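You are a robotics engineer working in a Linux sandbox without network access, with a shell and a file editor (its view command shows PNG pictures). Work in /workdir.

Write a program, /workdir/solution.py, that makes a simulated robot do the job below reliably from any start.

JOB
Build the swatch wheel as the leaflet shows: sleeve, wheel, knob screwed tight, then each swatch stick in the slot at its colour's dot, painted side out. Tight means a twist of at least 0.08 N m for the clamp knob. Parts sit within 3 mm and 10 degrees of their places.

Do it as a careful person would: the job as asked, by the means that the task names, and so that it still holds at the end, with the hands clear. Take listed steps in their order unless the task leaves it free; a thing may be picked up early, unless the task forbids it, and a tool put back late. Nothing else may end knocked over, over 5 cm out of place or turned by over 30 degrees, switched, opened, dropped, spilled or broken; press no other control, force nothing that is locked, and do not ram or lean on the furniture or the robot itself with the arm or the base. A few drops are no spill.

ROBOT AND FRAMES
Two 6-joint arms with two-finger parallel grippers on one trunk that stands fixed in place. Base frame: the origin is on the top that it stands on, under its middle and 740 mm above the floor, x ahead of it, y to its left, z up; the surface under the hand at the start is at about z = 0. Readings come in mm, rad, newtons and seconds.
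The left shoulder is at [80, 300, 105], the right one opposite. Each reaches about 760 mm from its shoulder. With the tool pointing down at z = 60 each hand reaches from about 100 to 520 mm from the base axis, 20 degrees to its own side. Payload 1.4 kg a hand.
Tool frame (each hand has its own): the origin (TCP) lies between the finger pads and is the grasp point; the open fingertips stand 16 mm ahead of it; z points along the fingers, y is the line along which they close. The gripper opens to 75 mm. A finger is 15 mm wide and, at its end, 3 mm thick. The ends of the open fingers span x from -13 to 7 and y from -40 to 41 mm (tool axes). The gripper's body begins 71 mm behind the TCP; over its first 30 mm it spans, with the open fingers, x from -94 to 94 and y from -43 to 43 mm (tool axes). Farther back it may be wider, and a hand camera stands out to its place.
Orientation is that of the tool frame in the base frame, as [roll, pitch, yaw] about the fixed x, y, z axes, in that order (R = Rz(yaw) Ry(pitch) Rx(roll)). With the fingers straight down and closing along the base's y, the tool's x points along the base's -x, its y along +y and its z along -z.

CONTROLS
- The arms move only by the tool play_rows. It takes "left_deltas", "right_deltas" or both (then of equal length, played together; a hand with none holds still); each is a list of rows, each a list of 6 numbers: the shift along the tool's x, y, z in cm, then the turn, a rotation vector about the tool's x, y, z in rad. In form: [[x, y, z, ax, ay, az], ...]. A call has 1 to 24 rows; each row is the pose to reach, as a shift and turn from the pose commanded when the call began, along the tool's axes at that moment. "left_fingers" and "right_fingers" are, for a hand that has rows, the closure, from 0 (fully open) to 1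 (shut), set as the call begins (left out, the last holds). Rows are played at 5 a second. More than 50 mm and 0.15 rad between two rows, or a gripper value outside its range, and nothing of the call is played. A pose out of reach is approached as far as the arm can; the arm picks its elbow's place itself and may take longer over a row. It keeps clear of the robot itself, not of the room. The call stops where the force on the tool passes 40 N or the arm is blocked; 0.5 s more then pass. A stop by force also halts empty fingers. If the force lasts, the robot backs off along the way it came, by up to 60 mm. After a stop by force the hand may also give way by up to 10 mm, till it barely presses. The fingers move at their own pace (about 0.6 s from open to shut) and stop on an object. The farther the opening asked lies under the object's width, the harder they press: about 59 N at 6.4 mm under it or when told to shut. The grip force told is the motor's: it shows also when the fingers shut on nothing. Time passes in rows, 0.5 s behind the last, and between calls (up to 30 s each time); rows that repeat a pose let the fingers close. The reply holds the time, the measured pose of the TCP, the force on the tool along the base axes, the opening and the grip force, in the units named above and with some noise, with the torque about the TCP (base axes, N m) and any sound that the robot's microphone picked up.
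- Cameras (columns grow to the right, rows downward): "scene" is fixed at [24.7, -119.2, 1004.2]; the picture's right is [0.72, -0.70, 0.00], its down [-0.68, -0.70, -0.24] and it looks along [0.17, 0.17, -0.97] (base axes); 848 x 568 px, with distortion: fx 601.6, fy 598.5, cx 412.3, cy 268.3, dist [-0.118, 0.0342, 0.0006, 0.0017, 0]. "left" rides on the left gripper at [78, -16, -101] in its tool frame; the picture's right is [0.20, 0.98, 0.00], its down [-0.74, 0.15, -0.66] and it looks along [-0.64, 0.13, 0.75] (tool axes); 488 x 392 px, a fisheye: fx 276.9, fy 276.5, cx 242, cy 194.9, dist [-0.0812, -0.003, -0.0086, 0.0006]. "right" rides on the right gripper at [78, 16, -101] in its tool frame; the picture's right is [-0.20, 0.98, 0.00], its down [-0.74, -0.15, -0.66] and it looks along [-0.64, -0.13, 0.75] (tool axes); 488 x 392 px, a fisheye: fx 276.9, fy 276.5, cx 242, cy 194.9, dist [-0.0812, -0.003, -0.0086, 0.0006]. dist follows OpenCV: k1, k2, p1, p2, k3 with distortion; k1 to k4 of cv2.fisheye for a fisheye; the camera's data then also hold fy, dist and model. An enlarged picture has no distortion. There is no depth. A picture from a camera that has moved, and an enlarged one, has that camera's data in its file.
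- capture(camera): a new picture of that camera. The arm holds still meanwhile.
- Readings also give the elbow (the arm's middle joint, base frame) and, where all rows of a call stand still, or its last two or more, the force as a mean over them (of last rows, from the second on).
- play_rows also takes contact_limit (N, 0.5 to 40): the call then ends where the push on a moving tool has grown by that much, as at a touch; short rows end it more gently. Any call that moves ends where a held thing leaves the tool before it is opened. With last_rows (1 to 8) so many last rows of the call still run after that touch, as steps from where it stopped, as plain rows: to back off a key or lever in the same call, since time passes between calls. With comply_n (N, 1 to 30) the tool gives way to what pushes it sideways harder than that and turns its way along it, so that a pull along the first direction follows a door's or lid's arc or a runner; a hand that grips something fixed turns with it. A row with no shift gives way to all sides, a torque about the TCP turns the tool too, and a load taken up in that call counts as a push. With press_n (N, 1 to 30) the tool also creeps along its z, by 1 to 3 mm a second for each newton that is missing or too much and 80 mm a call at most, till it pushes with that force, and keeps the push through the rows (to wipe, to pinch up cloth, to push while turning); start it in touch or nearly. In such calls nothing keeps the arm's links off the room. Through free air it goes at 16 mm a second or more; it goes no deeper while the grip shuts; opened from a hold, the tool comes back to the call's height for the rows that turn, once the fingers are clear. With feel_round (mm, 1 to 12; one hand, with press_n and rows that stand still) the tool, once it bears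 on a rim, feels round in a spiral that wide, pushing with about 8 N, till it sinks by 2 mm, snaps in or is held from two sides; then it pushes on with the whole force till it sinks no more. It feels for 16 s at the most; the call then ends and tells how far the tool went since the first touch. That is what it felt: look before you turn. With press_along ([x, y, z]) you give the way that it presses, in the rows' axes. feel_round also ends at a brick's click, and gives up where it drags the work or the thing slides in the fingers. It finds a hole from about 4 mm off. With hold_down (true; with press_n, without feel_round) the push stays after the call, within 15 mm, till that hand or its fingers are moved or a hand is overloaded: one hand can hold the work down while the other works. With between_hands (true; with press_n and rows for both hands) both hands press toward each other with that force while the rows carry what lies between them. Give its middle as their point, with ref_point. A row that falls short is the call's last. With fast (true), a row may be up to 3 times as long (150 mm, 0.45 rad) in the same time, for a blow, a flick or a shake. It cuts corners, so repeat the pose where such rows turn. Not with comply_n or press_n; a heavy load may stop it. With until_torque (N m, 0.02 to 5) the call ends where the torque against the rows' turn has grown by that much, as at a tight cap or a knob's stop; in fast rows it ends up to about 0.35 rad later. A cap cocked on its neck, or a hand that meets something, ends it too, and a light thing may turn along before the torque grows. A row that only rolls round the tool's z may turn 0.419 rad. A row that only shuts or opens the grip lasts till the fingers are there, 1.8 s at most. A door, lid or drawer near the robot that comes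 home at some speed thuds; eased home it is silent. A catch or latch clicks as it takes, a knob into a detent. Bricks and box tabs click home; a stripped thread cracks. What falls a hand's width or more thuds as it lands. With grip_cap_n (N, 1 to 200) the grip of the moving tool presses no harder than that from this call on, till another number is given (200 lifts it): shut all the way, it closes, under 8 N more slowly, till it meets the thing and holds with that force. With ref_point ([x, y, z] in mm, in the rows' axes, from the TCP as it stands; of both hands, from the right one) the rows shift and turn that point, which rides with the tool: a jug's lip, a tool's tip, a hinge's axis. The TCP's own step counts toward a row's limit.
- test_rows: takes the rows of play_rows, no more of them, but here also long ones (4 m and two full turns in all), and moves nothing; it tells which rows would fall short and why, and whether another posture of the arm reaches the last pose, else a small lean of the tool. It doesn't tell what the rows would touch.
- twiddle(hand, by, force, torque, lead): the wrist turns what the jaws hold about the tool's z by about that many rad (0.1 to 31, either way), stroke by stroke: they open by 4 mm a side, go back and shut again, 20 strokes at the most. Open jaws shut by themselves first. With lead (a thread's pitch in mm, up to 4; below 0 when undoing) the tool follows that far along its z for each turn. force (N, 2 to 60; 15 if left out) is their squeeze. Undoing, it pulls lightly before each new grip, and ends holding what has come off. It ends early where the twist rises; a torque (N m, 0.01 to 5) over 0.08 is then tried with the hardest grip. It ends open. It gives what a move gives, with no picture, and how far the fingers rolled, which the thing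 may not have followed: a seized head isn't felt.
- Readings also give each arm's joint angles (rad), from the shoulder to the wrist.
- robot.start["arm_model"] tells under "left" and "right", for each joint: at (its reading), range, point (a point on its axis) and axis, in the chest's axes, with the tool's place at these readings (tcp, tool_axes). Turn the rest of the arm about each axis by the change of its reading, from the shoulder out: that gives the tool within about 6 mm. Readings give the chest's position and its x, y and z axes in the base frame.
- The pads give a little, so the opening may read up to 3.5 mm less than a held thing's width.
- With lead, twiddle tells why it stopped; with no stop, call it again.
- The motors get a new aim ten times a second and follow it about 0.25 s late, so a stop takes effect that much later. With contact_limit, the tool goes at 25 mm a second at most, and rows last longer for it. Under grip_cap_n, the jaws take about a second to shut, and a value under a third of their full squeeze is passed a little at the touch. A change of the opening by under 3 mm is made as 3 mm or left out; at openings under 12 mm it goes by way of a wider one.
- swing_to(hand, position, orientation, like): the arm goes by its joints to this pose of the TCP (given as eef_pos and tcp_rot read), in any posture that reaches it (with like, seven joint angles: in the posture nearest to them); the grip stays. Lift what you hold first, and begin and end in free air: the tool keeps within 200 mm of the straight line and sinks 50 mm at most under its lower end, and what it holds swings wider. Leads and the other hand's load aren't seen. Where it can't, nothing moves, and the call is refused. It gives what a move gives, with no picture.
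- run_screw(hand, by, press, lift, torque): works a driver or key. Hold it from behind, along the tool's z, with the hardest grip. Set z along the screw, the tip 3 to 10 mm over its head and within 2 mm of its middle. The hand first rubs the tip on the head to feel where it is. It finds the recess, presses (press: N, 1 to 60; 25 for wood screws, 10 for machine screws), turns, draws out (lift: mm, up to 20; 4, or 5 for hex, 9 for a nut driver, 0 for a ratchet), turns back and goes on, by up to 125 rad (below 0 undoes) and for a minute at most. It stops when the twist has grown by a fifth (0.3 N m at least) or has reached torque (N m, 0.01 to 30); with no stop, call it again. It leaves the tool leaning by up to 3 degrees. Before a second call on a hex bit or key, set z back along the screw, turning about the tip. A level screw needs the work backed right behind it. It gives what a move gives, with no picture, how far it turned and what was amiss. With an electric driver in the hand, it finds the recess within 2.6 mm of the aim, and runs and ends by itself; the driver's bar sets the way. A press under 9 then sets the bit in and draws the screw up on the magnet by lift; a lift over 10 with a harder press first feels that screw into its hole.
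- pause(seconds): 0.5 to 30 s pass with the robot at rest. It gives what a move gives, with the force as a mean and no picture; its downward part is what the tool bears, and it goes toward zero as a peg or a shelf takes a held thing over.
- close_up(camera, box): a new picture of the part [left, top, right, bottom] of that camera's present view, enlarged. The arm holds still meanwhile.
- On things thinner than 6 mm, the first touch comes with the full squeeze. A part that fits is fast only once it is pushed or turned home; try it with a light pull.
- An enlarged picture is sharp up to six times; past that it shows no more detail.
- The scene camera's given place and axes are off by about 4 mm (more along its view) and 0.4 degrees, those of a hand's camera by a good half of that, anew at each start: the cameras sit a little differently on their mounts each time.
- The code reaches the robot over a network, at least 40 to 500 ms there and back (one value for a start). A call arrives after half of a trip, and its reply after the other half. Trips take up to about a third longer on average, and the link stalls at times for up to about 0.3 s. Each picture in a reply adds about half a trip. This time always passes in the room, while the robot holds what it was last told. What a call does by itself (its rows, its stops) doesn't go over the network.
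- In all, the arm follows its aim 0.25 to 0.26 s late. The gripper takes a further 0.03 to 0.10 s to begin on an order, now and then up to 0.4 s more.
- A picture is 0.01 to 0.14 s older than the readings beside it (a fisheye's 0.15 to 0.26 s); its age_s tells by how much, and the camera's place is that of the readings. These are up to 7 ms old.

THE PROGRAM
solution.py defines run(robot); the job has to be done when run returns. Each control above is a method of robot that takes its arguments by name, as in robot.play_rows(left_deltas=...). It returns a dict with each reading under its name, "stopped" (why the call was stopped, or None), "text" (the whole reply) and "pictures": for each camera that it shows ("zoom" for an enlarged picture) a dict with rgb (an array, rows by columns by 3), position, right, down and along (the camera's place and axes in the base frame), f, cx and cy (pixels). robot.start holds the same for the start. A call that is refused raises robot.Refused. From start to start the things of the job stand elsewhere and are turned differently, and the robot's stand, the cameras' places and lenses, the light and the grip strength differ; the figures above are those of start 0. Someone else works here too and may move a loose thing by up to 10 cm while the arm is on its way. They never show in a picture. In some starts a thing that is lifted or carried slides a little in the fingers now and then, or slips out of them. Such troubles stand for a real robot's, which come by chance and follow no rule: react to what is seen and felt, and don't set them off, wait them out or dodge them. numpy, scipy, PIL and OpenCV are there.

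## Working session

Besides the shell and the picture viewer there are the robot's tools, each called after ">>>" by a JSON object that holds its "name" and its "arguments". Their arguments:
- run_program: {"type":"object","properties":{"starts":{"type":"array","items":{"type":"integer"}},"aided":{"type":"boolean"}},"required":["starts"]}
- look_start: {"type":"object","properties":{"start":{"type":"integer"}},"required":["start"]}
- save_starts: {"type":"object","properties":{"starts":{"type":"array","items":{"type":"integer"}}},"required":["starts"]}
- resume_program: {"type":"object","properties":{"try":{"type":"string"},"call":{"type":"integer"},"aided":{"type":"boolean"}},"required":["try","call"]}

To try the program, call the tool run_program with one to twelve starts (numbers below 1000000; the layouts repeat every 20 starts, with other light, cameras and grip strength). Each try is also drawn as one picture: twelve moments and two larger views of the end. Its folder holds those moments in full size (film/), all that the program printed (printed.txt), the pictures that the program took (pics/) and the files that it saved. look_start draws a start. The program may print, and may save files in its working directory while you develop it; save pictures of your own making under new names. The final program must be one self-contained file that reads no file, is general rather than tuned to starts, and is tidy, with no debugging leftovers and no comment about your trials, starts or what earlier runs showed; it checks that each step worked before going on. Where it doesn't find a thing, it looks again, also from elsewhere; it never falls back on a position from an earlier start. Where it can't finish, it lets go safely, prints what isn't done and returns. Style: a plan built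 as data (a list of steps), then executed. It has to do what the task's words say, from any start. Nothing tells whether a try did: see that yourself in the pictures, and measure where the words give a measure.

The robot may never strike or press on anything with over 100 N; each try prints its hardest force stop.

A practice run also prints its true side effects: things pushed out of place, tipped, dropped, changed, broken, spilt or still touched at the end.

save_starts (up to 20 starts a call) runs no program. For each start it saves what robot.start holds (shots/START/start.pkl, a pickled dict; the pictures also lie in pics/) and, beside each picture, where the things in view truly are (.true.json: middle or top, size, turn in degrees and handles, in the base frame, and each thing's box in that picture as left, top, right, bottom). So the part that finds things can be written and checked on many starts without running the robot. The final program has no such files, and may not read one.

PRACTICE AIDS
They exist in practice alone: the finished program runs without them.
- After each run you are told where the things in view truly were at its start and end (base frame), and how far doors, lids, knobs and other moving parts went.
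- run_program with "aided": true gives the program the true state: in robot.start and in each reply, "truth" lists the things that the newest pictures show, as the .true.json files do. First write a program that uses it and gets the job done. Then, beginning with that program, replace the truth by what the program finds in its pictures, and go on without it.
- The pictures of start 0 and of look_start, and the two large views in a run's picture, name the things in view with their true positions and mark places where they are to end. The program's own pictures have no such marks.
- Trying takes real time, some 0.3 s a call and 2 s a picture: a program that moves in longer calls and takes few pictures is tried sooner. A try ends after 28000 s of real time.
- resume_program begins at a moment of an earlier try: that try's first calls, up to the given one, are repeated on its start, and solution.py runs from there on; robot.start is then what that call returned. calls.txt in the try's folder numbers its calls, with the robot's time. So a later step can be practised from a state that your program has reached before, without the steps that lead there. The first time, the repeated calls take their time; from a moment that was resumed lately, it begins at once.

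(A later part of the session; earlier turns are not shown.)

```bash
cd /workdir && cat src/a_geometry.py src/c_belief.py
```

```text
"""Builds the swatch wheel: sleeve, wheel, knob screwed tight, then the twelve swatch sticks.

The hand cameras fit models of the parts to the edges in their pictures. One Kalman filter turns
these fits into the places of the parts and into the errors of both arms and cameras. Lengths are
in mm, angles in rad, poses are 4 x 4 matrices, and a twist is a shift followed by a turn.
"""
from collections import namedtuple
from contextlib import suppress
from itertools import accumulate

import cv2
import numpy as np
from numpy.linalg import inv, norm
from scipy.optimize import linear_sum_assignment
from scipy.spatial import ConvexHull
from scipy.spatial.transform import Rotation

DEG = np.pi / 180
X, Y, Z = np.eye(3)


class Setback(Exception):
    """A step has not worked."""


class Stop(Setback):
    """The robot has ended a move early."""


# ---------------------------------------------------------------------------------------- geometry

def unit(v):
    return v / (norm(v, axis=-1, keepdims=True) + 1e-12)


def shift(x=0.0, y=0.0, z=0.0):
    offset = np.stack(np.broadcast_arrays(x, y, z), -1)
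    pose = np.zeros(offset.shape[:-1] + (4, 4)) + np.eye(4)
    pose[..., :3, 3] = offset
    return pose


def spin(axis, angle):
    """The turn about the x (0), y (1) or z (2) axis."""
    i, j = (axis + 1) % 3, (axis + 2) % 3
    pose = np.zeros(np.shape(angle) + (4, 4)) + np.eye(4)
    pose[..., i, i] = pose[..., j, j] = np.cos(angle)
    pose[..., j, i] = np.sin(angle)
    pose[..., i, j] = -np.sin(angle)
    return pose


def turns(step, first=0, last=360):
    return spin(2, np.arange(first, last, step) * DEG)


def frame(position, rotation):
    pose = shift(*np.moveaxis(np.asarray(position, float), -1, 0))
    pose[..., :3, :3] = rotation.as_matrix()
    return pose


def twist(x):
    return frame(x[..., :3], Rotation.from_rotvec(x[..., 3:]))


def untwist(pose):
    return np.concatenate([pose[..., :3, 3], Rotation.from_matrix(pose[..., :3, :3]).as_rotvec()], -1)


def adjoint(pose):
    turn = pose[:3, :3]
    return np.block([[turn, np.cross(pose[:3, 3], turn.T).T], [np.zeros((3, 3)), turn]])


def apply(pose, points):
    """The points (n x 3) carried by one pose or by each of many."""
    return points @ np.swapaxes(pose[..., :3, :3], -1, -2) + pose[..., None, :3, 3]


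def seen_from(pose, point):
    """One point in the frame of a pose or of each of many."""
    return np.einsum("...ji,...j->...i", pose[..., :3, :3], point - pose[..., :3, 3])


def row_lengths(poses):
    """How many rows of play_rows each step along some paths of the tool takes, with a little to spare."""
    steps = inv(poses[..., :-1, :, :]) @ poses[..., 1:, :, :]
    ways = untwist(steps.reshape(-1, 4, 4)).reshape(steps.shape[:-2] + (6,))
    return np.maximum(norm(ways[..., :3], axis=-1) / 44, norm(ways[..., 3:], axis=-1) / 0.135)


def grid(*axes):
    return [a.ravel() for a in np.meshgrid(*axes, indexing="ij")]


def pointing(yaw, tilt):
    """The tool with its fingers down, leaning by tilt toward its camera, then turned by yaw."""
    return spin(2, yaw) @ spin(1, np.pi - tilt)


def tilt_of(pose):
    return np.arccos(np.clip(pose[..., 2, 2], -1, 1))


def spread(mm, degrees):
    """Six standard deviations, from one or three each for the shift and the turn."""
    return np.r_[np.ones(3) * mm, np.ones(3) * degrees * DEG]


def scatter(deviations, about=np.eye(4)):
    """The covariance of twists that have these deviations about a frame."""
    root = adjoint(about) * deviations
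    return root @ root.T


# ------------------------------------------------------------------------------------------ belief

class Belief:
    """A Kalman filter over a tree of frames, with six unknowns for each."""

    def __init__(self):
        self.nodes, self.covariance = [], np.zeros((0, 0))

    def add(self, node):
        self.nodes.append(node)
        self.covariance = np.pad(self.covariance, (0, 6))
        return slice(len(self.covariance) - 6, len(self.covariance))

    def fade(self, node, keep, deviations, about=np.eye(4)):
        """Keeps a part of what is known of a node, and adds fresh doubt about a frame in it."""
        self.covariance[node.slot] *= keep
        self.covariance[:, node.slot] *= keep
        self.covariance[node.slot, node.slot] += scatter(deviations, about)

    def correct(self, jacobian, before, step, after):
        """Takes in that a relative pose has moved by step, its covariance going from before to after."""
        gain = self.covariance @ jacobian.T @ inv(before)
        self.covariance -= gain @ (before - after) @ gain.T
        self.covariance = (self.covariance + self.covariance.T) / 2
        for node in self.nodes:
            node.nudge(gain[node.slot] @ step)


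class Node:
    """A frame whose pose in its parent's frame (or else the base frame) is being estimated."""

    def __init__(self, belief, parent=None, local=None, deviations=None):
        self.belief, self.slot = belief, belief.add(self)
        self.parent, self.local = parent, local
        if deviations is not None:
            belief.fade(self, 0, deviations)

    def attach(self, parent, local, deviations, about=np.eye(4)):
        self.parent, self.local = parent, local
        self.belief.fade(self, 0, deviations, about)

    def doubt(self, deviations, about=np.eye(4)):
        self.belief.fade(self, 1, deviations, about)

    @property
    def pose(self):
        return self.parent.pose @ self.local if self.parent else self.local

    def jacobian(self):
        """How the unknowns move this frame, as twists in the base frame."""
        jacobian = self.parent.jacobian() if self.parent else np.zeros((6, len(self.belief.covariance)))
        jacobian[:, self.slot] = self.columns()
        return jacobian

    def columns(self):
        return adjoint(self.pose)

    def nudge(self, step):
        if self.local is not None:
            self.local = self.local @ twist(step)


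class Body(Node):
    """A frame with a shape. Its local pose is None while its place is unknown."""

    halo = 0.0  # how far round its outline it may hide other things

    def __init__(self, belief, name, shape, *place):
        super().__init__(belief, *place)
        self.name, self.shape = name, shape
        self.freedom = np.ones(6)  # which parts of a twist change its look
        share = max(0.2 / shape.radius, 0.003)
        self.misfit = spread(0.7 * share * shape.radius, share / DEG)  # how far off a fit of the model may be
        self.last_points = np.zeros((0, 3))

    @property
    def known(self):
        return self.local is not None and getattr(self.parent, "known", True)

    @property
    def points(self):
        """Points spread over the body, where it is or where it last was."""
        return apply(self.pose, self.shape.points) if self.known else self.last_points

    def level(self, pose):
        """The axes of the base frame at the body's middle, as seen from the body when it has this pose."""
        return inv(pose) @ shift(*apply(pose, self.shape.centre[None])[0])

    def forget(self):
        self.parent = self.local = None


class Chain(Node):
    """The six joints of an arm. Its unknowns are the errors of their readings."""

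    AXES = (2, 1, 1, 1, 0, 2)
    FLEX = np.array([0, 0.03, 0.11, 0.2, 0.55, 0]) * DEG  # rad per N m
    MASSES = np.array([1.4, 1.0, 0.85, 0.7])  # upper arm, forearm, wrist, gripper

    def __init__(self, belief, model, chest):
        real = [0, 1, 3, 4, 5, 6]
        points, axes = np.array(model["point"])[real] + chest, np.array(model["axis"])[real]
        tool = frame(model["tcp"] + chest, Rotation.from_matrix(np.transpose(model["tool_axes"])))
        wrist = points[5] + axes[5] * (axes[5] @ (points[4] - points[5]))
        root = shift(*points[0, :2], points[1, 2])
        self.offset = norm(points[1, :2] - points[0, :2])
        self.lengths = norm(np.diff([*points[1:4], wrist], axis=0), axis=1)
        self.flange = shift(*-seen_from(tool, wrist))
        self.angles, self.errors = self.inverse(inv(root) @ tool), np.zeros(6)
        signs = np.sign((self.screws(self.angles)[1] * axes).sum(1))
        travel = np.array(model["range"])[real] - np.array(model["at"])[real, None]
        self.limits = np.sort(self.angles[:, None] + signs[:, None] * travel, axis=1)
        self.root = root
        super().__init__(belief, Node(belief, None, root, spread(4.5, 0.8)), self.forward(self.angles),
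                         np.array([0.7, 0.7, 0.9, 2.2, 1.2, 4.0]) * DEG)

    def links(self, angles):
        steps = [np.eye(4), shift(self.offset), *shift(0, 0, self.lengths), np.eye(4)]
        pose, poses = np.eye(4), []
        for k, step in enumerate(steps):
            pose = pose @ step @ spin(self.AXES[k], angles[..., k])
            poses.append(pose)
        return poses

    def forward(self, angles):
        return self.links(angles)[-1] @ self.flange

    def inverse(self, pose):
        """The joint angles with the elbow up; they are not a number where the pose is out of reach."""
        wrist = pose @ inv(self.flange)
        x, y, z = np.moveaxis(wrist[..., :3, 3], -1, 0)
        heading = np.arctan2(y, x)
        local = spin(2, -heading) @ wrist
        pitch = np.arctan2(local[..., 0, 2], local[..., 2, 2]) % (2 * np.pi)
        sway = -np.arcsin(np.clip(local[..., 1, 2], -1, 1))
        roll = np.arctan2(local[..., 1, 0], local[..., 1, 1])
        upper, fore, hand = self.lengths
        r, h = np.hypot(x, y) - self.offset - hand * np.sin(pitch), z - hand * np.cos(pitch)
        cosine = (r * r + h * h - upper ** 2 - fore ** 2) / (2 * upper * fore)
        elbow = np.arccos(np.where(np.abs(cosine) < 1, cosine, np.nan))
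        shoulder = np.arctan2(r, h) - np.arctan2(fore * np.sin(elbow), upper + fore * np.cos(elbow))
        return np.stack([heading, shoulder, elbow, pitch - shoulder - elbow, sway, roll], -1)

    def screws(self, angles):
        links = self.links(angles)
        return (np.stack([link[..., :3, 3] for link in links], -2),
                np.stack([link[..., :3, axis] for link, axis in zip(links, self.AXES)], -2), links[-1])

    def sag(self, angles):
        """How far the links bend under their own weight, as joint angles."""
        points, axes, last = self.screws(angles)
        centres = [points[..., 1:3, :].mean(-2), points[..., 2:4, :].mean(-2), points[..., 4, :],
                   (last @ self.flange @ shift(0, 0, -110))[..., :3, 3]]
        torque = 0
        for mass, centre, joints in zip(self.MASSES, centres, (2, 3, 4, 6)):
            moment = (np.cross(centre[..., None, :] - points, -9.81e-3 * mass * Z) * axes).sum(-1)
            torque = torque + moment * (np.arange(6) < joints)
        return self.FLEX * torque

    def bent(self, angles):
        return angles + self.errors + self.sag(angles)

    def margin(self, angles):
        room = np.minimum(angles - self.limits[:, 0], self.limits[:, 1] - angles)
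        return np.nan_to_num(room.min(-1), nan=-1.0)

    def columns(self):
        points, axes, _ = self.screws(self.bent(self.angles))
        return adjoint(self.parent.pose) @ np.c_[np.cross(points, axes), axes].T

    def nudge(self, step):
        self.errors = self.errors + step
        self.local = self.forward(self.bent(self.angles))
```

```bash
cd /workdir && cat src/h_job.py src/i_plan.py
```

```text
# --------------------------------------------------------------------------------------------- job

HOVER = 32.0  # how far above its goal a hand stops to look
AIMS = [shift(x, y) @ spin(2, degrees * DEG) for x, y, degrees in (  # tried in turn at the mouth of a seat
    (0, 0, 0), (0, 0, 0), (1, 0, 0), (-1, 0, 0), (0, 1.3, 0), (0, -1.3, 0), (0, 0, 4), (0, 0, -4))]
SEATING_TWIST = 0.15  # N m; a stroke on the knob ends here
PROOF_TWIST = 0.22  # N m as read: the 0.08 that are asked, the wrist's friction and a margin
TRIES = 8  # for each step of the plan


class Placing(namedtuple("Placing", "arm part seat spun")):
    """A part in a hand, on its way into a seat."""

    def tool(self, height, aside=np.eye(4)):
        return self.seat.pose(height) @ aside @ self.spun @ inv(self.part.local)

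    def aloft(self):
        """The pose over the seat in which the part is measured: as high as it likes, or as the arm gets."""
        tools = self.tool(self.seat.depth + np.linspace(Part.loft, self.part.loft, 5))
        return tools[max(np.nonzero(self.arm.chain.margin(self.arm.aim(tools)) > 0)[0], default=0)]

    def approach(self, aside):
        """The pose over the seat from which a nod of the shoulder leads to its mouth."""
        arm, seat = self.arm, self.seat
        return arm.tools(arm.nodded(arm.aim(self.tool(seat.mouth, aside)), seat.mouth - seat.depth - 4))

    @property
    def height(self):
        return seen_from(self.seat.pose(), self.part.pose[:3, 3])[2]


class Job:
    """The steps of the plan, and the handling of the parts that they are made of."""

    def __init__(self, robot):
        self.bench = bench = Bench(robot)
        self.scout, self.planner = Scout(bench), Planner(bench)
        stack = {"sleeve": (FOOT_TOP, POST_SHOULDER), "wheel": (FOOT_TOP + SLEEVE_HEIGHT, POST_SHOULDER),
                 "knob": (THREAD_START, POST_TOP - 2)}
        self.goals = {name: Seat(bench.foot, shift(0, 0, z), POST_TOP - z, mouth - z)
                      for name, (z, mouth) in stack.items()}
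        self.goals.update(zip(PAINTS, bench.wheel_seats))
        self.tight = False
        for stick, seat in zip(bench.sticks, bench.rack_seats):
            stick.rest(seat)  # in any order, until their colours are read

    # ----------------------------------------------------------------------------------- handling

    def see(self, hands, part, seat=None):
        """Takes enlarged pictures of a part and its seat. Gives the bodies found, and those missed."""
        bench, shown, missed = self.bench, set(), set()
        supports = {seat.parent} if seat and seat.depth else set()
        points = np.vstack([body.points for body in (part, *supports)])
        for hand in hands:
            view = bench.look(hand, points, part)
            if not bench.holder(part):
                view.observe(part)
            elif view.exposes(part) and not view.observe(part) and part not in shown:
                view.observe_moved(part, (part, part.grip.slip(5, 10), inv(part.local)))
            shown, missed = shown | view.shown, missed | view.missed
        if bench.wheel.parent in supports:
            supports.add(bench.wheel)
        if supports & missed - {part} and not supports & shown:
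            bench.lose(bench.board, bench.foot)
            raise Setback(f"the {seat.parent.name} is not where it was")
        return shown, missed - shown

    def let_go(self, arm, seat=None, spun=np.eye(4)):
        """Opens the fingers. The part is then in this seat, or else has to be looked for."""
        part, arm.held = arm.held, None
        if seat:
            part.rest(seat, spun)
        else:
            self.bench.lose(part)
        arm.set_fingers(part.grip.opening)
        arm.drag.fade(0)

    def rise(self, arm, height):
        """Lifts a hand, and its part so far clear of the seat. A part that sticks must not lift the board."""
        start, part = arm.tool.pose, arm.held
        sunk = part.sunk if part else 0.0
        if sunk > 4:
            arm.glide(shift(0, 0, 14) @ start, 4, free=False)
            if arm.tool.pose[2, 3] < start[2, 3] + 7:
                self.let_go(arm)
                raise Setback(f"the {part.name} sticks")
        arm.glide(shift(0, 0, sunk + height) @ start, 7, free=not sunk)

    def pick(self, part, goal):
        bench, seat = self.bench, part.seat if part.sunk else None
        arm, spun, grip = self.planner.choose_grip(part, goal)

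        def target():
            """A part that leans in its slot is gripped square to the slot, or it would jam there."""
            tool = part.pose @ spun @ grip.pose
            square = seat.pose() @ spun @ grip.pose if seat else tool
            return square @ shift(*seen_from(square, tool[:3, 3]) * (1, 0, 1))

        bench.park(bench.other(arm))
        bench.travel(arm, shift(*HOVER * part.up) @ target(), grip.opening)
        for tolerance in (1.0, 0.7):
            if not seat:
                part.doubt(spread((2, 2, 0), (0, 0, 3)), part.level(part.pose))
            if part in self.see([arm], part, seat)[1] and not seat:
                bench.lose(part)
                raise Setback(f"the {part.name} is not where it was")
            arm.settle(target(), np.zeros(3), tolerance, 3)
        offset = untwist(inv(arm.tool.pose) @ part.pose @ spun @ grip.pose) * (1, 0, 1, 0, 1, 0)
        arm.held, part.grip, part.seat = part, grip, None
        part.attach(arm.tool, twist(offset) @ inv(spun @ grip.pose), spread(0.4, 0.3))
        part.doubt(grip.slip(1, 2), inv(part.local))
        arm.set_fingers(0, grip_cap_n=200)
        if not max(1, grip.width - 5) < arm.width < grip.width + 5:
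            self.let_go(arm)
            raise Setback(f"the fingers have missed the {part.name}")
        arm.drag.fade(0)
        self.rise(arm, HOVER - 10)

    def watch(self, placing):
        """Brings the other hand's camera to see part and seat from another side. Gives the hands that see them."""
        bench, (arm, part, seat, _) = self.bench, placing
        watcher, tip = bench.other(arm), part.pose[:3, 3]
        sight = unit(arm.camera.pose[:3, 3] - tip)

        def dislike(eyes):
            """Best is a view square to that of the part's own camera, with the board behind the part."""
            backdrop = apply(inv(bench.board.pose), tip - eyes * (tip[2] + 15 - BOARD_TOP) / eyes[:, 2:].clip(0.1))
            astray = (np.abs(backdrop[:, :2]) > BOARD_SIZE / 2).any(1)
            return 2 * (eyes @ sight) ** 2 + 4 * (eyes[:, 2] - 0.5) ** 2 + 0.7 * astray

        points = np.vstack([apply(seat.pose(seat.depth), circle(7, 6, 4)), apply(part.pose, rod(7, -9, -2, 4))])
        busy = np.vstack([arm.angles, arm.aim(placing.tool(np.linspace(0, seat.depth + 30, 3)))])
        try:
            bench.travel(watcher, bench.viewpoint(watcher, points, dislike, (240, 290, 340, 390), busy), Arm.FULL_WIDTH)
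        except Setback:
            bench.park(watcher)
            return [arm]
        return [arm, watcher]

    def measure(self, placing, hands, may_hide=False):
        """Sees how a part lies in the hand and to its seat."""
        arm, part, seat, _ = placing
        shown, missed = self.see(hands, part, seat)
        if arm.width < 1 or part in missed or not (part in shown or may_hide):
            raise Setback(f"the {part.name} does not show in the hand")
        if np.isinf(self.planner.effort(arm, part, seat, [part.grip._replace(pose=inv(part.local))]).min()):
            raise Setback(f"the {part.name} has slid in the fingers")

    def insert(self, placing, hands, aside):
        """Aims a part at its seat and lowers it. Tells whether it has gone in."""
        arm, part, seat, _ = placing
        if seat.depth:
            arm.settle(placing.approach(aside), part.local[:3, 3], 1.2, 2)
            self.measure(placing, hands, may_hide=True)
            arm.settle(placing.approach(aside), part.local[:3, 3], 0.3)
            drop = placing.height - seat.mouth + 11
            arm.steer(np.linspace(arm.angles, arm.nodded(arm.angles, drop), int(drop / 3) + 1)[1:], False)
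        for height in np.linspace(seat.mouth - 11, -2, max(2, int(np.ceil(seat.mouth / 25)) + 1))[1:]:
            if seat.mouth > 20 and placing.height > height + 35:
                break
            arm.glide(placing.tool(height), 4, free=False)
        self.bench.jostle()
        return placing.height < max(seat.mouth - 7, 3)

    def centre_wheel(self, placing):
        """Eases the wheel back toward the middle of its play, by the stick that is held in it."""
        wheel = self.bench.wheel
        angle = np.clip(untwist(wheel.local)[5], -3 * DEG, 3 * DEG)
        if abs(angle) > 1.5 * DEG:
            placing.arm.glide(placing.tool(-1, shift(0, -1.3 * angle * SLOT_RADIUS)), 2, free=False)
            wheel.local = wheel.local @ spin(2, -0.7 * angle)
            self.bench.jostle(2)

    def put(self, arm, goal):
        """Takes the part in a hand to its goal, or to a seat from where another grip will."""
        bench, part = self.bench, arm.held
        choice = self.planner.choose_seat(arm, part, goal)
        if not choice:
            return self.lay_down(arm)
        placing, seat = Placing(arm, part, *choice), choice[0]
        part.haunts[1:] = [seat]
        bench.park(bench.other(arm))
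        bench.travel(arm, placing.aloft())
        part.doubt(part.grip.slip(1.5, 3) * min(1 + bench.setbacks, 3), inv(part.local))
        hands = self.watch(placing) if seat.depth else [arm]
        self.measure(placing, hands)
        for aside in AIMS:
            if self.insert(placing, hands, aside):
                break
            self.rise(arm, 6)
            arm.tool.doubt(2 * arm.SLACK)
            part.doubt(part.grip.slip(0.7, 1.5), inv(part.local))
        else:
            raise Setback(f"the {part.name} does not go in")
        if seat is goal and seat.parent is bench.wheel:
            self.centre_wheel(placing)
        self.let_go(arm, *choice)
        self.rise(arm, HOVER + 5)
        if part not in self.see(hands, part, seat)[0]:
            bench.lose(part)

    def lay_down(self, arm):
        """Lowers a part onto a free spot of the board, or at the last try right where it is, and lets go."""
        bench = self.bench
        if bench.setbacks < TRIES - 1:
            tool = self.planner.choose_spot(arm, arm.held, self.goals[arm.held.name])
            bench.park(bench.other(arm))
            bench.travel(arm, shift(0, 0, HOVER) @ tool)
        else:
            tools = shift(0, 0, -np.arange(0, 600, 2)) @ arm.tool.pose
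            tool = tools[np.argmax(bench.clearance(arm, tools, bench.obstacles(arm)) < 4)]
        arm.glide(tool, 4, free=False)
        self.let_go(arm)
        self.rise(arm, HOVER + 25)

    def wind(self, arm, axis, tools):
        """Turns the knob in the fingers through one stroke. Tells whether it has borne the proof twist."""
        try:
            arm.steer(arm.aim(tools), False, until_torque=SEATING_TWIST)
        except Stop:
            for _ in range(30):
                step = arm.aim(axis @ spin(2, -1.3 * DEG) @ inv(axis) @ arm.tool.pose) - arm.aim(arm.tool.pose)
                if arm.chain.margin(arm.angles + step) < 2 * DEG:
                    break
                arm.play(np.tile(arm.origin + step, (4, 1)), grip_cap_n=35)
                if arm.readings[f"{arm.side}_torque"][2] > PROOF_TWIST:
                    return True
        return False

    def recover(self):
        """After a setback: opens fingers that hold nothing, and lifts the hands out of the work."""
        bench = self.bench
        for arm in bench.arms.values():
            arm.sent = None
            if arm.held and arm.width < 1:
                self.let_go(arm)
            elif not arm.held and not arm.opening:
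                arm.set_fingers(arm.width + 25)
            with suppress(Setback):
                if arm.held and arm.held.sunk:
                    self.rise(arm, 15)
            if bench.clearance(arm, arm.tool.pose[None], bench.obstacles(arm))[0] < 20:
                self.rise(arm, HOVER + 5)
            arm.regain_command()

    # -------------------------------------------------------------------------------------- steps

    def survey(self):
        self.scout.survey()
        self.scout.read_racks()

    def fit(self, name):
        """Brings a part to its place, from wherever it is."""
        bench, part, goal = self.bench, self.bench.parts[name], self.goals[name]
        for _ in range(10):
            if not (bench.board.known and bench.foot.known):
                self.scout.survey()
            elif bench.holder(part):
                self.put(bench.holder(part), goal)
            elif not part.known:
                self.scout.find(part)
            elif part.seat is not goal:
                self.pick(part, goal)
            else:
                return
        raise Setback(f"the {name} does not stay in its place")

    def tighten(self, name):
        """Screws the knob down, stroke by stroke, until it sits on the hub and bears the proof twist."""
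        self.fit(name)
        bench, knob = self.bench, self.bench.parts[name]
        home = Seat(bench.foot, shift(0, 0, bench.wheel.local[2, 3] + HUB_TOP - 0.7), 0.0, 0.0)
        arm, grip, stroke = self.planner.choose_stroke(knob, home)
        knob.attach(bench.foot, shift(0, 0, knob.local[2, 3]), spread((0.4, 0.4, 1.5), 0.5))
        bench.park(bench.other(arm))
        bench.travel(arm, shift(0, 0, HOVER) @ home.pose() @ stroke[0] @ grip.pose, grip.opening)
        proved = False
        for _ in range(int(1.5 * 2 * np.pi * THREAD_TURNS / (7.5 * DEG * len(stroke)))):
            self.see([arm], knob, self.goals[name])
            self.tight = proved and seen_from(home.pose(), knob.pose[:3, 3])[2] < 1.7
            if self.tight:
                return self.rise(arm, HOVER + 5)
            tools = home.pose() @ stroke @ grip.pose
            arm.settle(tools[0], np.zeros(3), 0.7, 2)
            arm.set_fingers(0, 9, grip_cap_n=20)
            if abs(arm.width - grip.width) > 4:
                bench.lose(knob)
                raise Setback("the fingers have missed the knob")
            proved = self.wind(arm, home.pose(), shift(0, 0, -2) @ tools[1:])
            arm.set_fingers(grip.opening)
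            arm.regain_command()
            back = arm.aim(tools)
            arm.steer(back[np.abs(back[:, 5] - arm.angles[5]).argmin()::-1], True)
            knob.doubt(spread((0.1, 0.1, 0.7), 0.1))
            bench.jostle()
        raise Setback("the knob does not get tight")

    def inspect(self):
        """Looks whether every stick still stands in its slot. One that does not counts as lost."""
        bench = self.bench
        seated = [stick for stick in bench.sticks if stick.known and stick.seat is self.goals[stick.name]]
        for stick in seated:
            stick.rest(stick.seat)
        bench.lose(*self.scout.unseen(seated))

    def empty_hands(self):
        for arm in self.bench.arms.values():
            if arm.held:
                if not self.bench.board.known:
                    self.scout.survey()
                self.lay_down(arm)

    def withdraw(self):
        self.empty_hands()
        for arm in self.bench.arms.values():
            self.bench.park(arm)

    def attempt(self, action, *subject):
        """Carries out a step, and begins it anew after each setback. Tells whether it has worked."""
        for arm in self.bench.arms.values():
            arm.barred.clear()
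        for setbacks in range(TRIES):
            self.bench.setbacks = setbacks
            try:
                if setbacks:
                    self.recover()
                action(self, *subject)
                return True
            except Exception as setback:
                print(f"{' '.join([action.__name__, *subject])}: {setback}")
        with suppress(Setback):
            self.recover()
        return False

    def undone(self):
        loose = [name for name, part in self.bench.parts.items() if part.seat is not self.goals[name]]
        return [f"{name} not fitted" for name in loose] + ([] if self.tight else ["knob not tight"])


# -------------------------------------------------------------------------------------------- plan

Step = namedtuple("Step", "action subject vital")  # nothing more is built once a vital step has failed
STICKS = ("pink", "purple", "blue", "teal", "grey", "white", "black", "brown", "green", "yellow", "orange", "red")

PLAN = [
    Step(Job.survey, (), True),
    Step(Job.fit, ("sleeve",), True),
    Step(Job.fit, ("wheel",), True),
    Step(Job.fit, ("knob",), True),
    Step(Job.tighten, ("knob",), True),
    *(Step(Job.fit, (colour,), False) for colour in STICKS),
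    Step(Job.inspect, (), False),
    *(Step(Job.fit, (colour,), False) for colour in STICKS),  # those that the inspection has not found in place
]


def run(robot):
    job = Job(robot)
    for step in PLAN:
        if not job.attempt(step.action, *step.subject):
            if step.vital or not job.attempt(Job.empty_hands):
                break
    job.attempt(Job.withdraw)
    undone = job.undone()
    print(f"Not done: {', '.join(undone)}." if undone else "The swatch wheel is built.")
```

```bash
cd /workdir && sed -n 110,160p runs/024_start108/log.txt | cut -c1-220; cat runs/024_start108/printed.txt | head -20 | cut -c1-200; sed -n 50,62p runs/024_start108/calls.txt | cut -c1-300
```

```text
 46    ok rack n60 s0.87 x2 [-0.6 -1.2 1.1 -0.2 0.0 -0.1]
 46    ok wheel n297 s0.99 x0 [1.0 -0.6 -0.1 0.1 0.1 -0.1]
 47 l play_ 8 [361.6 246.8 42.3 -179.9 23.8 -87.1] w 60.0 F [0.0 -0.3 1.1] 
 48 l play_ 2 [362.0 249.4 42.5 -179.8 24.7 -87.5] w 60.0 F [1.1 -0.6 -0.3] 
 49 l PIC [83, 0, 409, 325]
 49    ok rack n63 s0.81 x2 [-0.2 -0.2 0.0 -0.3 0.0 0.2]
 49    ok wheel n255 s0.98 x1 [-0.1 1.0 0.4 0.2 0.2 0.1]
 50 l play_ 2 [361.8 247.9 41.9 -179.8 24.1 -87.0] w 60.0 F [-0.3 0.5 -0.4] 
 51 l play_ 4 [361.8 247.9 41.9 -179.8 24.1 -87.0] w 31.1 F [0.8 0.3 -0.7] T [-0.02, 0.07, 0.01] G 49.5 
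 52 l play_ 4 [360.9 248.3 62.0 179.6 24.3 -87.2] w 31.1 F [-0.9 -1.1 -3.3] 
 52 PLAN seat foot goal [310.2 28.9 71.5 -0.1 0.1 0.3] q [-43.0 14.0 79.0 77.0 21.0 61.0] 0.0s
 53 l play_ 24 [365.2 39.7 210.4 -177.9 21.6 107.2] w 31.1 F [-3.8 3.9 -7.0] 
 53 DROP wheel [364.6 37.6 176.6 3.0 1.2 31.4]
 54 l play_ 4 [365.6 38.1 213.1 -177.9 22.2 107.0] w 39.1 F [-1.3 0.7 -1.2] 
 55 l play_ 4 [365.6 38.1 213.1 -177.9 22.2 107.0] w 0.0 F [-0.8 0.5 -2.2] 
 55 SETBACK a held thing has left the tool
 56 l play_ 4 [367.6 36.1 213.7 -178.3 22.8 106.8] w 60.4 F [1.7 -0.3 0.2] 
 57 l play_ 6 [427.5 -11.8 293.3 165.5 40.3 98.2] w 60.4 F [-1.6 0.6 0.5] 
 58 Traceback (most recent call last):
  File "solution.py", line 2108, in run
    try: _run(robot)
         ~~~~^^^^^^^
  File "solution.py", line 1946, in run
    log('DROPS', _DROPS); _plain(robot)
                          ~~~~~~^^^^^^^
  File "solution.py", line 1916, in run
    if not job.attempt(step.action, *step.subject):
           ~~~~~~~~~~~^^^^^^^^^^^^^^^^^^^^^^^^^^^^
  File "solution.py", line 2002, in <lambda>
    old = getattr(cls, name); setattr(cls, name, lambda *a, **k: f(old, *a, **k))
                                                                 ~^^^^^^^^^^^^^^
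  File "solution.py", line 2068, in _
    r = old(self, traced, *subject)
  File "solution.py", line 1888, in attempt
    self.recover()
    ~~~~~~~~~~~~^^
  File "solution.py", line 1800, in recover
    arm.regain_command()
    ~~~~~~~~~~~~~~~~~~^^
  File "solution.py", line 854, in regain_command
    orientation=Rotation.from_matrix(pose[:3, :3]).as_euler("xyz").tolist())
                ~~~~~~~~~~~~~~~~~~~~^^^^^^^^^^^^^^
  File "scipy/spatial/transform/_rotation.pyx", line 1159, in scipy.spatial.transform._rotation.Rotation.from_matrix
    u, s, vh = gufunc(a, signature=signature)
               ~~~~~~^^^^^^^^^^^^^^^^^^^^^^^^
    raise LinAlgError("SVD did not converge")
numpy.linalg.LinAlgError: SVD did not converge

 58 clock 116.5 real 214 cpu 17
fit wheel: a held thing has left the tool
numpy/linalg/_linalg.py:2431: RuntimeWarning: invalid value encountered in det
  r = _umath_linalg.det(a, signature=signature)
fit wheel: SVD did not converge
fit wheel: SVD did not converge
fit wheel: SVD did not converge
fit wheel: SVD did not converge
fit wheel: SVD did not converge
fit wheel: SVD did not converge
fit wheel: SVD did not converge
CRASH numpy.linalg.LinAlgError: SVD did not converge
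50 98.6 s play_rows
51 100.2 s play_rows
52 101.8 s play_rows
53 107.7 s play_rows
54 109.4 s play_rows
55 111.7 s play_rows
56 113.3 s play_rows
57 115.4 s play_rows
58 116.5 s swing_to
```

```bash
cd /workdir && cat src/f0_parts.py src/f1_bench.py
```

```text
# ------------------------------------------------------------------------------------------- parts

STEEP = (-110, -90, -70, -56, -48, 62, 70, 78, 90, 110, 125)  # the tilts that reach a part lying on its side


class Grip(namedtuple("Grip", "pose width opening cost")):
    """A way to hold a part; the pose is the tool's, in the part's frame."""

    def slip(self, mm, degrees):
        """The deviations of a part that slides and swivels between the pads. A flat face stays flat on them."""
        rocking = degrees * (0.15 if self.width < 6 else 0.5)
        return spread((mm, 0.1 * mm, mm), (rocking, degrees, rocking))


class Seat(namedtuple("Seat", "parent local depth mouth")):
    """A place for a part. The part is free from depth above it, and fits closely from mouth down."""

    def pose(self, height=0.0):
        return self.parent.pose @ self.local @ shift(0, 0, height)


def grips(yaws, tilts, liked, tips, width, opening, cost=0.0, pad=8.0):
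    """Grips from above, with the fingertips at a height and the last pad mm of them round the axis."""
    return [Grip(shift(0, 0, tips + pad * np.cos(tilt * DEG) + 6 * abs(np.sin(tilt * DEG)))
                 @ pointing(yaw * DEG, tilt * DEG) @ shift(0, 0, pad - 16), width, opening,
                 cost + ((tilt - liked) / 50) ** 2) for yaw in yaws for tilt in tilts]


class Part(Body):
    """A loose part. Its spins are the turns that leave it as it is."""

    loft = 15.0  # how high over the mouth of a seat it is held to be measured

    def __init__(self, belief, name, shape, ways, spins=turns(360), play=spread((0.5, 0.5, 1), 2)):
        super().__init__(belief, name, shape)
        self.grips, self.spins, self.play = ways, spins, play
        self.grip = self.seat = None
        self.haunts = []  # the seat that it has last been in, and the one that it is bound for
        self.freedom[5] = len(spins) == 1

    @property
    def sunk(self):
        """How far the part has to rise to be free of any seat."""
        places = [(seat, seen_from(seat.pose(), self.pose[:3, 3])) for seat in self.haunts
                  if seat.depth and seat.parent.known]
        return max([0.0] + [seat.depth - place[2] for seat, place in places if norm(place[:2]) < 10])

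    @property
    def up(self):
        """The direction from which a hand comes: along the part's axis, unless it lies on its side."""
        return self.pose[:3, 2] if self.pose[2, 2] > 0.25 else Z

    def rest(self, seat, spun=np.eye(4)):
        self.seat, self.haunts = seat, [seat]
        deviations = self.play if seat.depth else spread((2, 2, 0.2), (0.3, 0.3, 3))
        self.attach(seat.parent, seat.local @ spun, deviations, shift(0, 0, 5))

    def forget(self):
        self.parent = self.local = self.seat = None

    def nudge(self, step):
        super().nudge(step * self.freedom)


class Stick(Part):
    """A swatch stick. It is held by the faces of its head, or by the edges of its shank when it lies flat."""

    loft = 50.0  # in sight over its neighbours

    def __init__(self, belief, colour):
        ways = grips((90, 270), range(-16, 41, 8), 16, 47, 3, 22, pad=14)
        for tilt in STEEP:
            pad = (1.6 - 6 * np.cos(tilt * DEG)) / abs(np.sin(tilt * DEG))
            ways += grips((0, 180), [tilt], tilt, 24, 11, 24, 3.0, pad) + grips((0, 180), [tilt], tilt, 3, 11, 24, 9.0, pad)
        super().__init__(belief, colour, stick_shape(PAINTS[colour]), ways, play=spread(0.5, (2.5, 4, 1.5)))
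        self.misfit[5] = 3 * DEG  # its outline tells little of a turn about its length

    @property
    def halo(self):
        """In a slot it may lean any way at any time."""
        return 3.5 if self.seat else 0.0


def make_parts(belief):
    sleeve = grips([0], range(15, 50, 10), 30, 25, 20, 50) + grips([0], STEEP, 30, 28, 20, 50, 2.0, 6)
    knob = grips([0], range(8, 33, 8), 12, 3.5, 28, 56) + grips([0], STEEP, 12, 3.5, 28, 56, 2.0, 6)
    parts = [Part(belief, "sleeve", sleeve_shape(), sleeve, turns(15)),
             Part(belief, "wheel", wheel_shape(), grips(range(0, 360, 15), range(0, 30, 8), 8, DISC_TOP + 3, 31, 60)),
             Part(belief, "knob", knob_shape(), knob, turns(15), spread((0.5, 0.5, 2.5), 2)),
             *(Stick(belief, colour) for colour in PAINTS)]
    return {part.name: part for part in parts}


# ------------------------------------------------------------------------------------------- bench

class Bench:
    """The arms and the things before them: looking at them and moving clear of them."""

    MAST = np.vstack([circle(50, z, 12, 10) for z in range(0, 500, 30)])
    ROOM = 40.0

    def __init__(self, robot):
        self.belief = belief = Belief()
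        readings = {}  # the newest ones, whichever arm's call has brought them
        self.arms = {side: Arm(robot, belief, side, readings) for side in ("left", "right")}
        self.board, self.foot = Body(belief, "board", board_shape()), Body(belief, "foot", foot_shape())
        self.racks = [Body(belief, "rack", rack_shape(), self.board, place, spread(0.6, 0.15)) for place in RACKS]
        self.parts = make_parts(belief)
        self.wheel, self.sticks = self.parts["wheel"], [self.parts[colour] for colour in PAINTS]
        self.rack_seats = [Seat(rack, slot, RACK_TOP, RACK_TOP) for rack in self.racks for slot in RACK_SLOTS]
        self.wheel_seats = [Seat(self.wheel, slot, *[DISC_TOP - SLOT_FLOOR] * 2) for slot in WHEEL_SLOTS]
        self.things = [self.board, self.foot, *self.racks, *self.parts.values()]
        self.stand = np.vstack([self.MAST] + [circle(55, z, 12, *arm.chain.root[:2, 3])
                                              for arm in self.arms.values() for z in range(20, 180, 30)])
        self.leaflet = np.inf  # the x from which the leaflet leans back, once the board before it is found
        self.setbacks, self.random = 0, np.random.default_rng(0)

    def other(self, arm):
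        return next(other for other in self.arms.values() if other is not arm)

    def holder(self, part):
        return next((arm for arm in self.arms.values() if arm.held is part), None)

    @property
    def bodies(self):
        return [b for b in self.things[1:] if b.known] + [b for arm in self.arms.values() for b in arm.bodies[:3]]

    def lose(self, *bodies):
        """Gives up the places of these bodies. The hands keep clear of where they last were."""
        for thing in self.things:
            thing.last_points = thing.points
        for body in bodies:
            body.forget()

    def looseness(self, scale=1.0):
        """How far a touch may shift the foot, and turn the wheel in its play on the post."""
        doubts = [(self.foot, scale * spread((0.3, 0.3, 0), (0, 0, 0.15)))]
        if self.wheel.parent is self.foot:
            doubts.append((self.wheel, spread(0.1, (0.3, 0.3, 0.8 * scale))))
        return doubts

    def jostle(self, scale=1.0):
        for node, deviations in self.looseness(scale):
            node.doubt(deviations)

    def whim(self, shape):
        """Random costs that grow with the setbacks in a step, so that its tries differ."""
        return 0.3 * min(max(self.setbacks - 1, 0), 3) * self.random.random(shape)

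    # ------------------------------------------------------------------------------------- moving

    def obstacles(self, arm, without=(), other_hand=True):
        bodies = [b for b in self.things[1:] if b is not arm.held and b not in without]
        if other_hand:
            bodies += self.other(arm).bodies[:3]
        return np.vstack([self.stand] + [b.points for b in bodies])

    def clearance(self, arm, tools, points, width=None, loaded=True, ground=BOARD_TOP):
        """The room round a hand at each pose: to the points, the ground, and the leaflet."""
        width = arm.width if width is None else width
        pieces = [(shift(0, s * width / 2), f.shape) for s, f in zip((-1, 1), arm.fingers)]
        pieces += [(b.local, b.shape) for b in arm.bodies[2:3 + loaded]]
        floor = ground - 5 if self.foot.known else BOARD_TOP + POST_TOP
        room = np.full(len(tools), self.ROOM)
        for local, shape in pieces:
            poses = tools @ local
            for solid in shape.solids:
                x, _, z = np.moveaxis(apply(poses, solid.corners), -1, 0)
                room = np.minimum(room, np.minimum(z - floor, self.leaflet + 0.45 * z - x).min(1))
                centres = apply(poses, solid.centre[None])[:, 0]
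                squares = (centres ** 2).sum(1)[:, None] - 2 * centres @ points.T + (points ** 2).sum(1)
                i, k = np.nonzero(squares < (solid.radius + room.clip(0))[:, None] ** 2)
                np.minimum.at(room, i, solid.heights(seen_from(poses[i], points[k])).max(1, initial=-99))
        return room

    def arm_gap(self, arm, angles, other_angles):
        """The room between the arms, at each of the angles for the one and the worst for the other."""
        spheres = arm.spheres(angles)[..., None, :, None, :]
        apart = norm(spheres - self.other(arm).spheres(other_angles)[:, None], axis=-1)
        return (apart - arm.RADII[:, None] - arm.RADII).min((-1, -2, -3))

    def route(self, arm, start, goal, width):
        """Joint angles, row by row, that lead to a goal on the arch with the most room, or None."""
        t = np.linspace(0, 1, 33)
        progress = np.clip((t - 0.1) / 0.8, 0, 1)
        direct = start + (progress ** 2 * (3 - 2 * progress))[:, None] * (goal - start)
        rise, draw = (a[:, None] for a in grid((0, 30, 60, 100, 150), (0, 50, 110, -40)))
        arch = np.clip(np.minimum(t, 1 - t) / 0.25, 0, 1)
        back = draw * np.sin(np.pi * progress)
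        bows = shift(-back * np.cos(direct[:, 0]), -back * np.sin(direct[:, 0]), rise * arch)
        paths = arm.within_limits(arm.aim(bows @ arm.tools(direct)))
        paths = paths[np.isfinite(paths).all((1, 2))]
        tools = arm.tools(paths)
        room = self.clearance(arm, tools.reshape(-1, 4, 4), self.obstacles(arm), width).reshape(len(paths), -1)
        least = np.minimum(room[:, 1:], room[:, :-1])
        rows = row_lengths(tools) / np.clip(least / 30, 0.25, 1)
        cost = (rows * (1 + 6 * np.clip(1 - least / 30, 0, 2) ** 2)).sum(1)
        for gaps, enough in ((room, 6), (self.arm_gap(arm, paths, self.other(arm).angles[None]), 0)):
            cost[gaps.min(1) < np.minimum(enough, gaps[:, [0, -1]].min(1) - 0.7)] = np.inf
        best = np.argmin(cost)
        if not np.isfinite(cost[best]):
            return None
        clock = np.r_[0, np.cumsum(rows[best] + 1e-6)]
        times = np.linspace(0, clock[-1], int(clock[-1]) + 3)[1:]
        return np.stack([np.interp(times, clock, joint) for joint in paths[best].T], 1)

    def detour(self, arm, goal, width):
        """A route in two legs, by way of a pose in free air that is drawn by lot, or None."""
        middles = arm.angles + self.random.random((200, 1)) * (goal - arm.angles)
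        middles = arm.within_limits(middles + self.random.normal(0, 20 * DEG, middles.shape))
        free = self.clearance(arm, arm.tools(middles), self.obstacles(arm), width) > 30
        for middle in middles[free & (self.arm_gap(arm, middles, self.other(arm).angles[None]) > 0)][:50]:
            legs = [self.route(arm, a, b, width) for a, b in ((arm.angles, middle), (middle, goal))]
            if all(leg is not None for leg in legs):
                return np.vstack(legs)
        return None

    def travel(self, arm, tool, opening=None):
        arm.regain_command()
        goal, width = arm.aim(tool), max(arm.width, opening or 0)
        if arm.chain.margin(goal) < -6 * DEG:
            raise Setback(f"a pose is out of the {arm.side} arm's reach")
        path = self.route(arm, arm.angles, arm.within_limits(goal), width)
        if path is None:
            path = self.detour(arm, arm.within_limits(goal), width)
        if path is None:
            arm.barred.append(goal)
            raise Setback(f"there is no free way for the {arm.side} arm")
        arm.play(path + arm.drag.bias, opening)

    def park(self, arm):
        outward = spin(2, np.sign(arm.chain.root[1, 3]) * 15 * DEG)
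        rest = arm.chain.root @ outward @ shift(215, 0, 130) @ pointing(0, 25 * DEG)
        if norm((rest - arm.tool.pose)[:3, 3]) > 20:
            self.travel(arm, rest)

    # ------------------------------------------------------------------------------------ looking

    def viewpoint(self, arm, points, dislike, distances, other_angles):
        """The tool pose that shows these points best. dislike rates the directions to the eye.

        It keeps well away from the other arm, at each of the joint angles given for that.
        """
        yaw, tilt, distance, aside = grid(np.arange(0, 360, 15) * DEG, np.arange(10, 70, 8) * DEG,
                                          distances, np.array([-25, 0, 25]) * DEG)
        centre = points.mean(0)
        spot = arm.mount @ spin(0, 21 * DEG) @ spin(1, aside) @ shift(0, 0, distance)
        tools = shift(*centre) @ pointing(yaw, tilt) @ shift(*-spot[:, :3, 3].T)
        angles = arm.aim(tools)
        cameras = tools @ arm.mount
        framed = arm.lens.inside(arm.lens.pixels(apply(inv(cameras), points)), 12).mean(1)
        cost = (dislike(unit(cameras[:, :3, 3] - centre)) + distance / 600 + 3 * (1 - framed) + 0.1 * np.abs(aside)
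                + 0.03 * norm(angles - arm.angles, axis=1) + arm.reluctance(angles) + self.whim(len(tools)))
        order = np.nonzero((arm.chain.margin(angles) > 5 * DEG) & (self.arm_gap(arm, angles, other_angles) > 0))[0]
        order = order[self.clearance(arm, tools[order], self.obstacles(arm), arm.FULL_WIDTH) > 30]
        others = [b for b in self.bodies if b not in arm.bodies]
        best, lowest = None, np.inf
        for k in order[np.argsort(cost[order])][:80]:
            if cost[k] >= lowest:
                break
            blind = hidden(cameras[k, :3, 3], points, others)
            blind |= hidden(arm.camera.pose[:3, 3], apply(arm.tool.pose @ inv(tools[k]), points), arm.bodies)
            total = cost[k] + 2 * blind.mean()
            if total < lowest and self.route(arm, arm.angles, angles[k], arm.FULL_WIDTH) is not None:
                best, lowest = tools[k], total
        if best is None:
            raise Setback(f"there is no place for the {arm.side} hand to look from")
        return best

    def face(self, arm, points, dislike, distances=(190, 240, 300)):
        """Brings a hand's camera to where it sees the points, with the other hand out of the way."""
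        other = self.other(arm)
        self.park(other)
        tool = self.viewpoint(arm, points, dislike, distances, other.angles[None])
        self.travel(arm, tool, None if arm.held else arm.FULL_WIDTH)

    def look(self, arm, points=None, subject=None):
        """Takes a picture, enlarged round the points if any, and sets the belief by the landmarks in it."""
        if points is None:
            picture = arm.call("capture", camera=arm.side)["pictures"][arm.side]
        else:
            points = apply(inv(arm.camera.pose), points)
            pixels = np.clip(arm.lens.pixels(points), 0, arm.lens.size)
            side = max(np.ptp(pixels, axis=0).max() + 24, 125 * arm.lens.focal[0] / norm(points.mean(0)))
            side = min(side, arm.lens.size[1] - 2)
            low = np.clip((pixels.min(0) + pixels.max(0) - side) / 2, 0, arm.lens.size - side - 1)
            box = [int(v) for v in (*low, *(low + side))]
            picture = arm.call("close_up", camera=arm.side, box=box)["pictures"]["zoom"]
        arm.follow(arm.camera_reading(picture) @ inv(arm.mount))
        view = View(picture, arm.camera, self.bodies, arm.cast)
        landmarks = [b for b in (self.wheel, self.foot, *self.racks)
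                     if b.known and b is not subject and not self.holder(b)]
        for landmark in sorted(landmarks, key=view.extent, reverse=True):
            extent = view.extent(landmark)
            if extent > 60 and not view.observe(landmark, 0.55) and extent > 200:
                if not view.shown:
                    view.observe_moved(landmark, (arm.tool, 3 * arm.SLACK))
                if landmark not in view.shown and self.foot in (landmark, landmark.parent):
                    view.observe_moved(landmark, *self.looseness(8))
        return view
```

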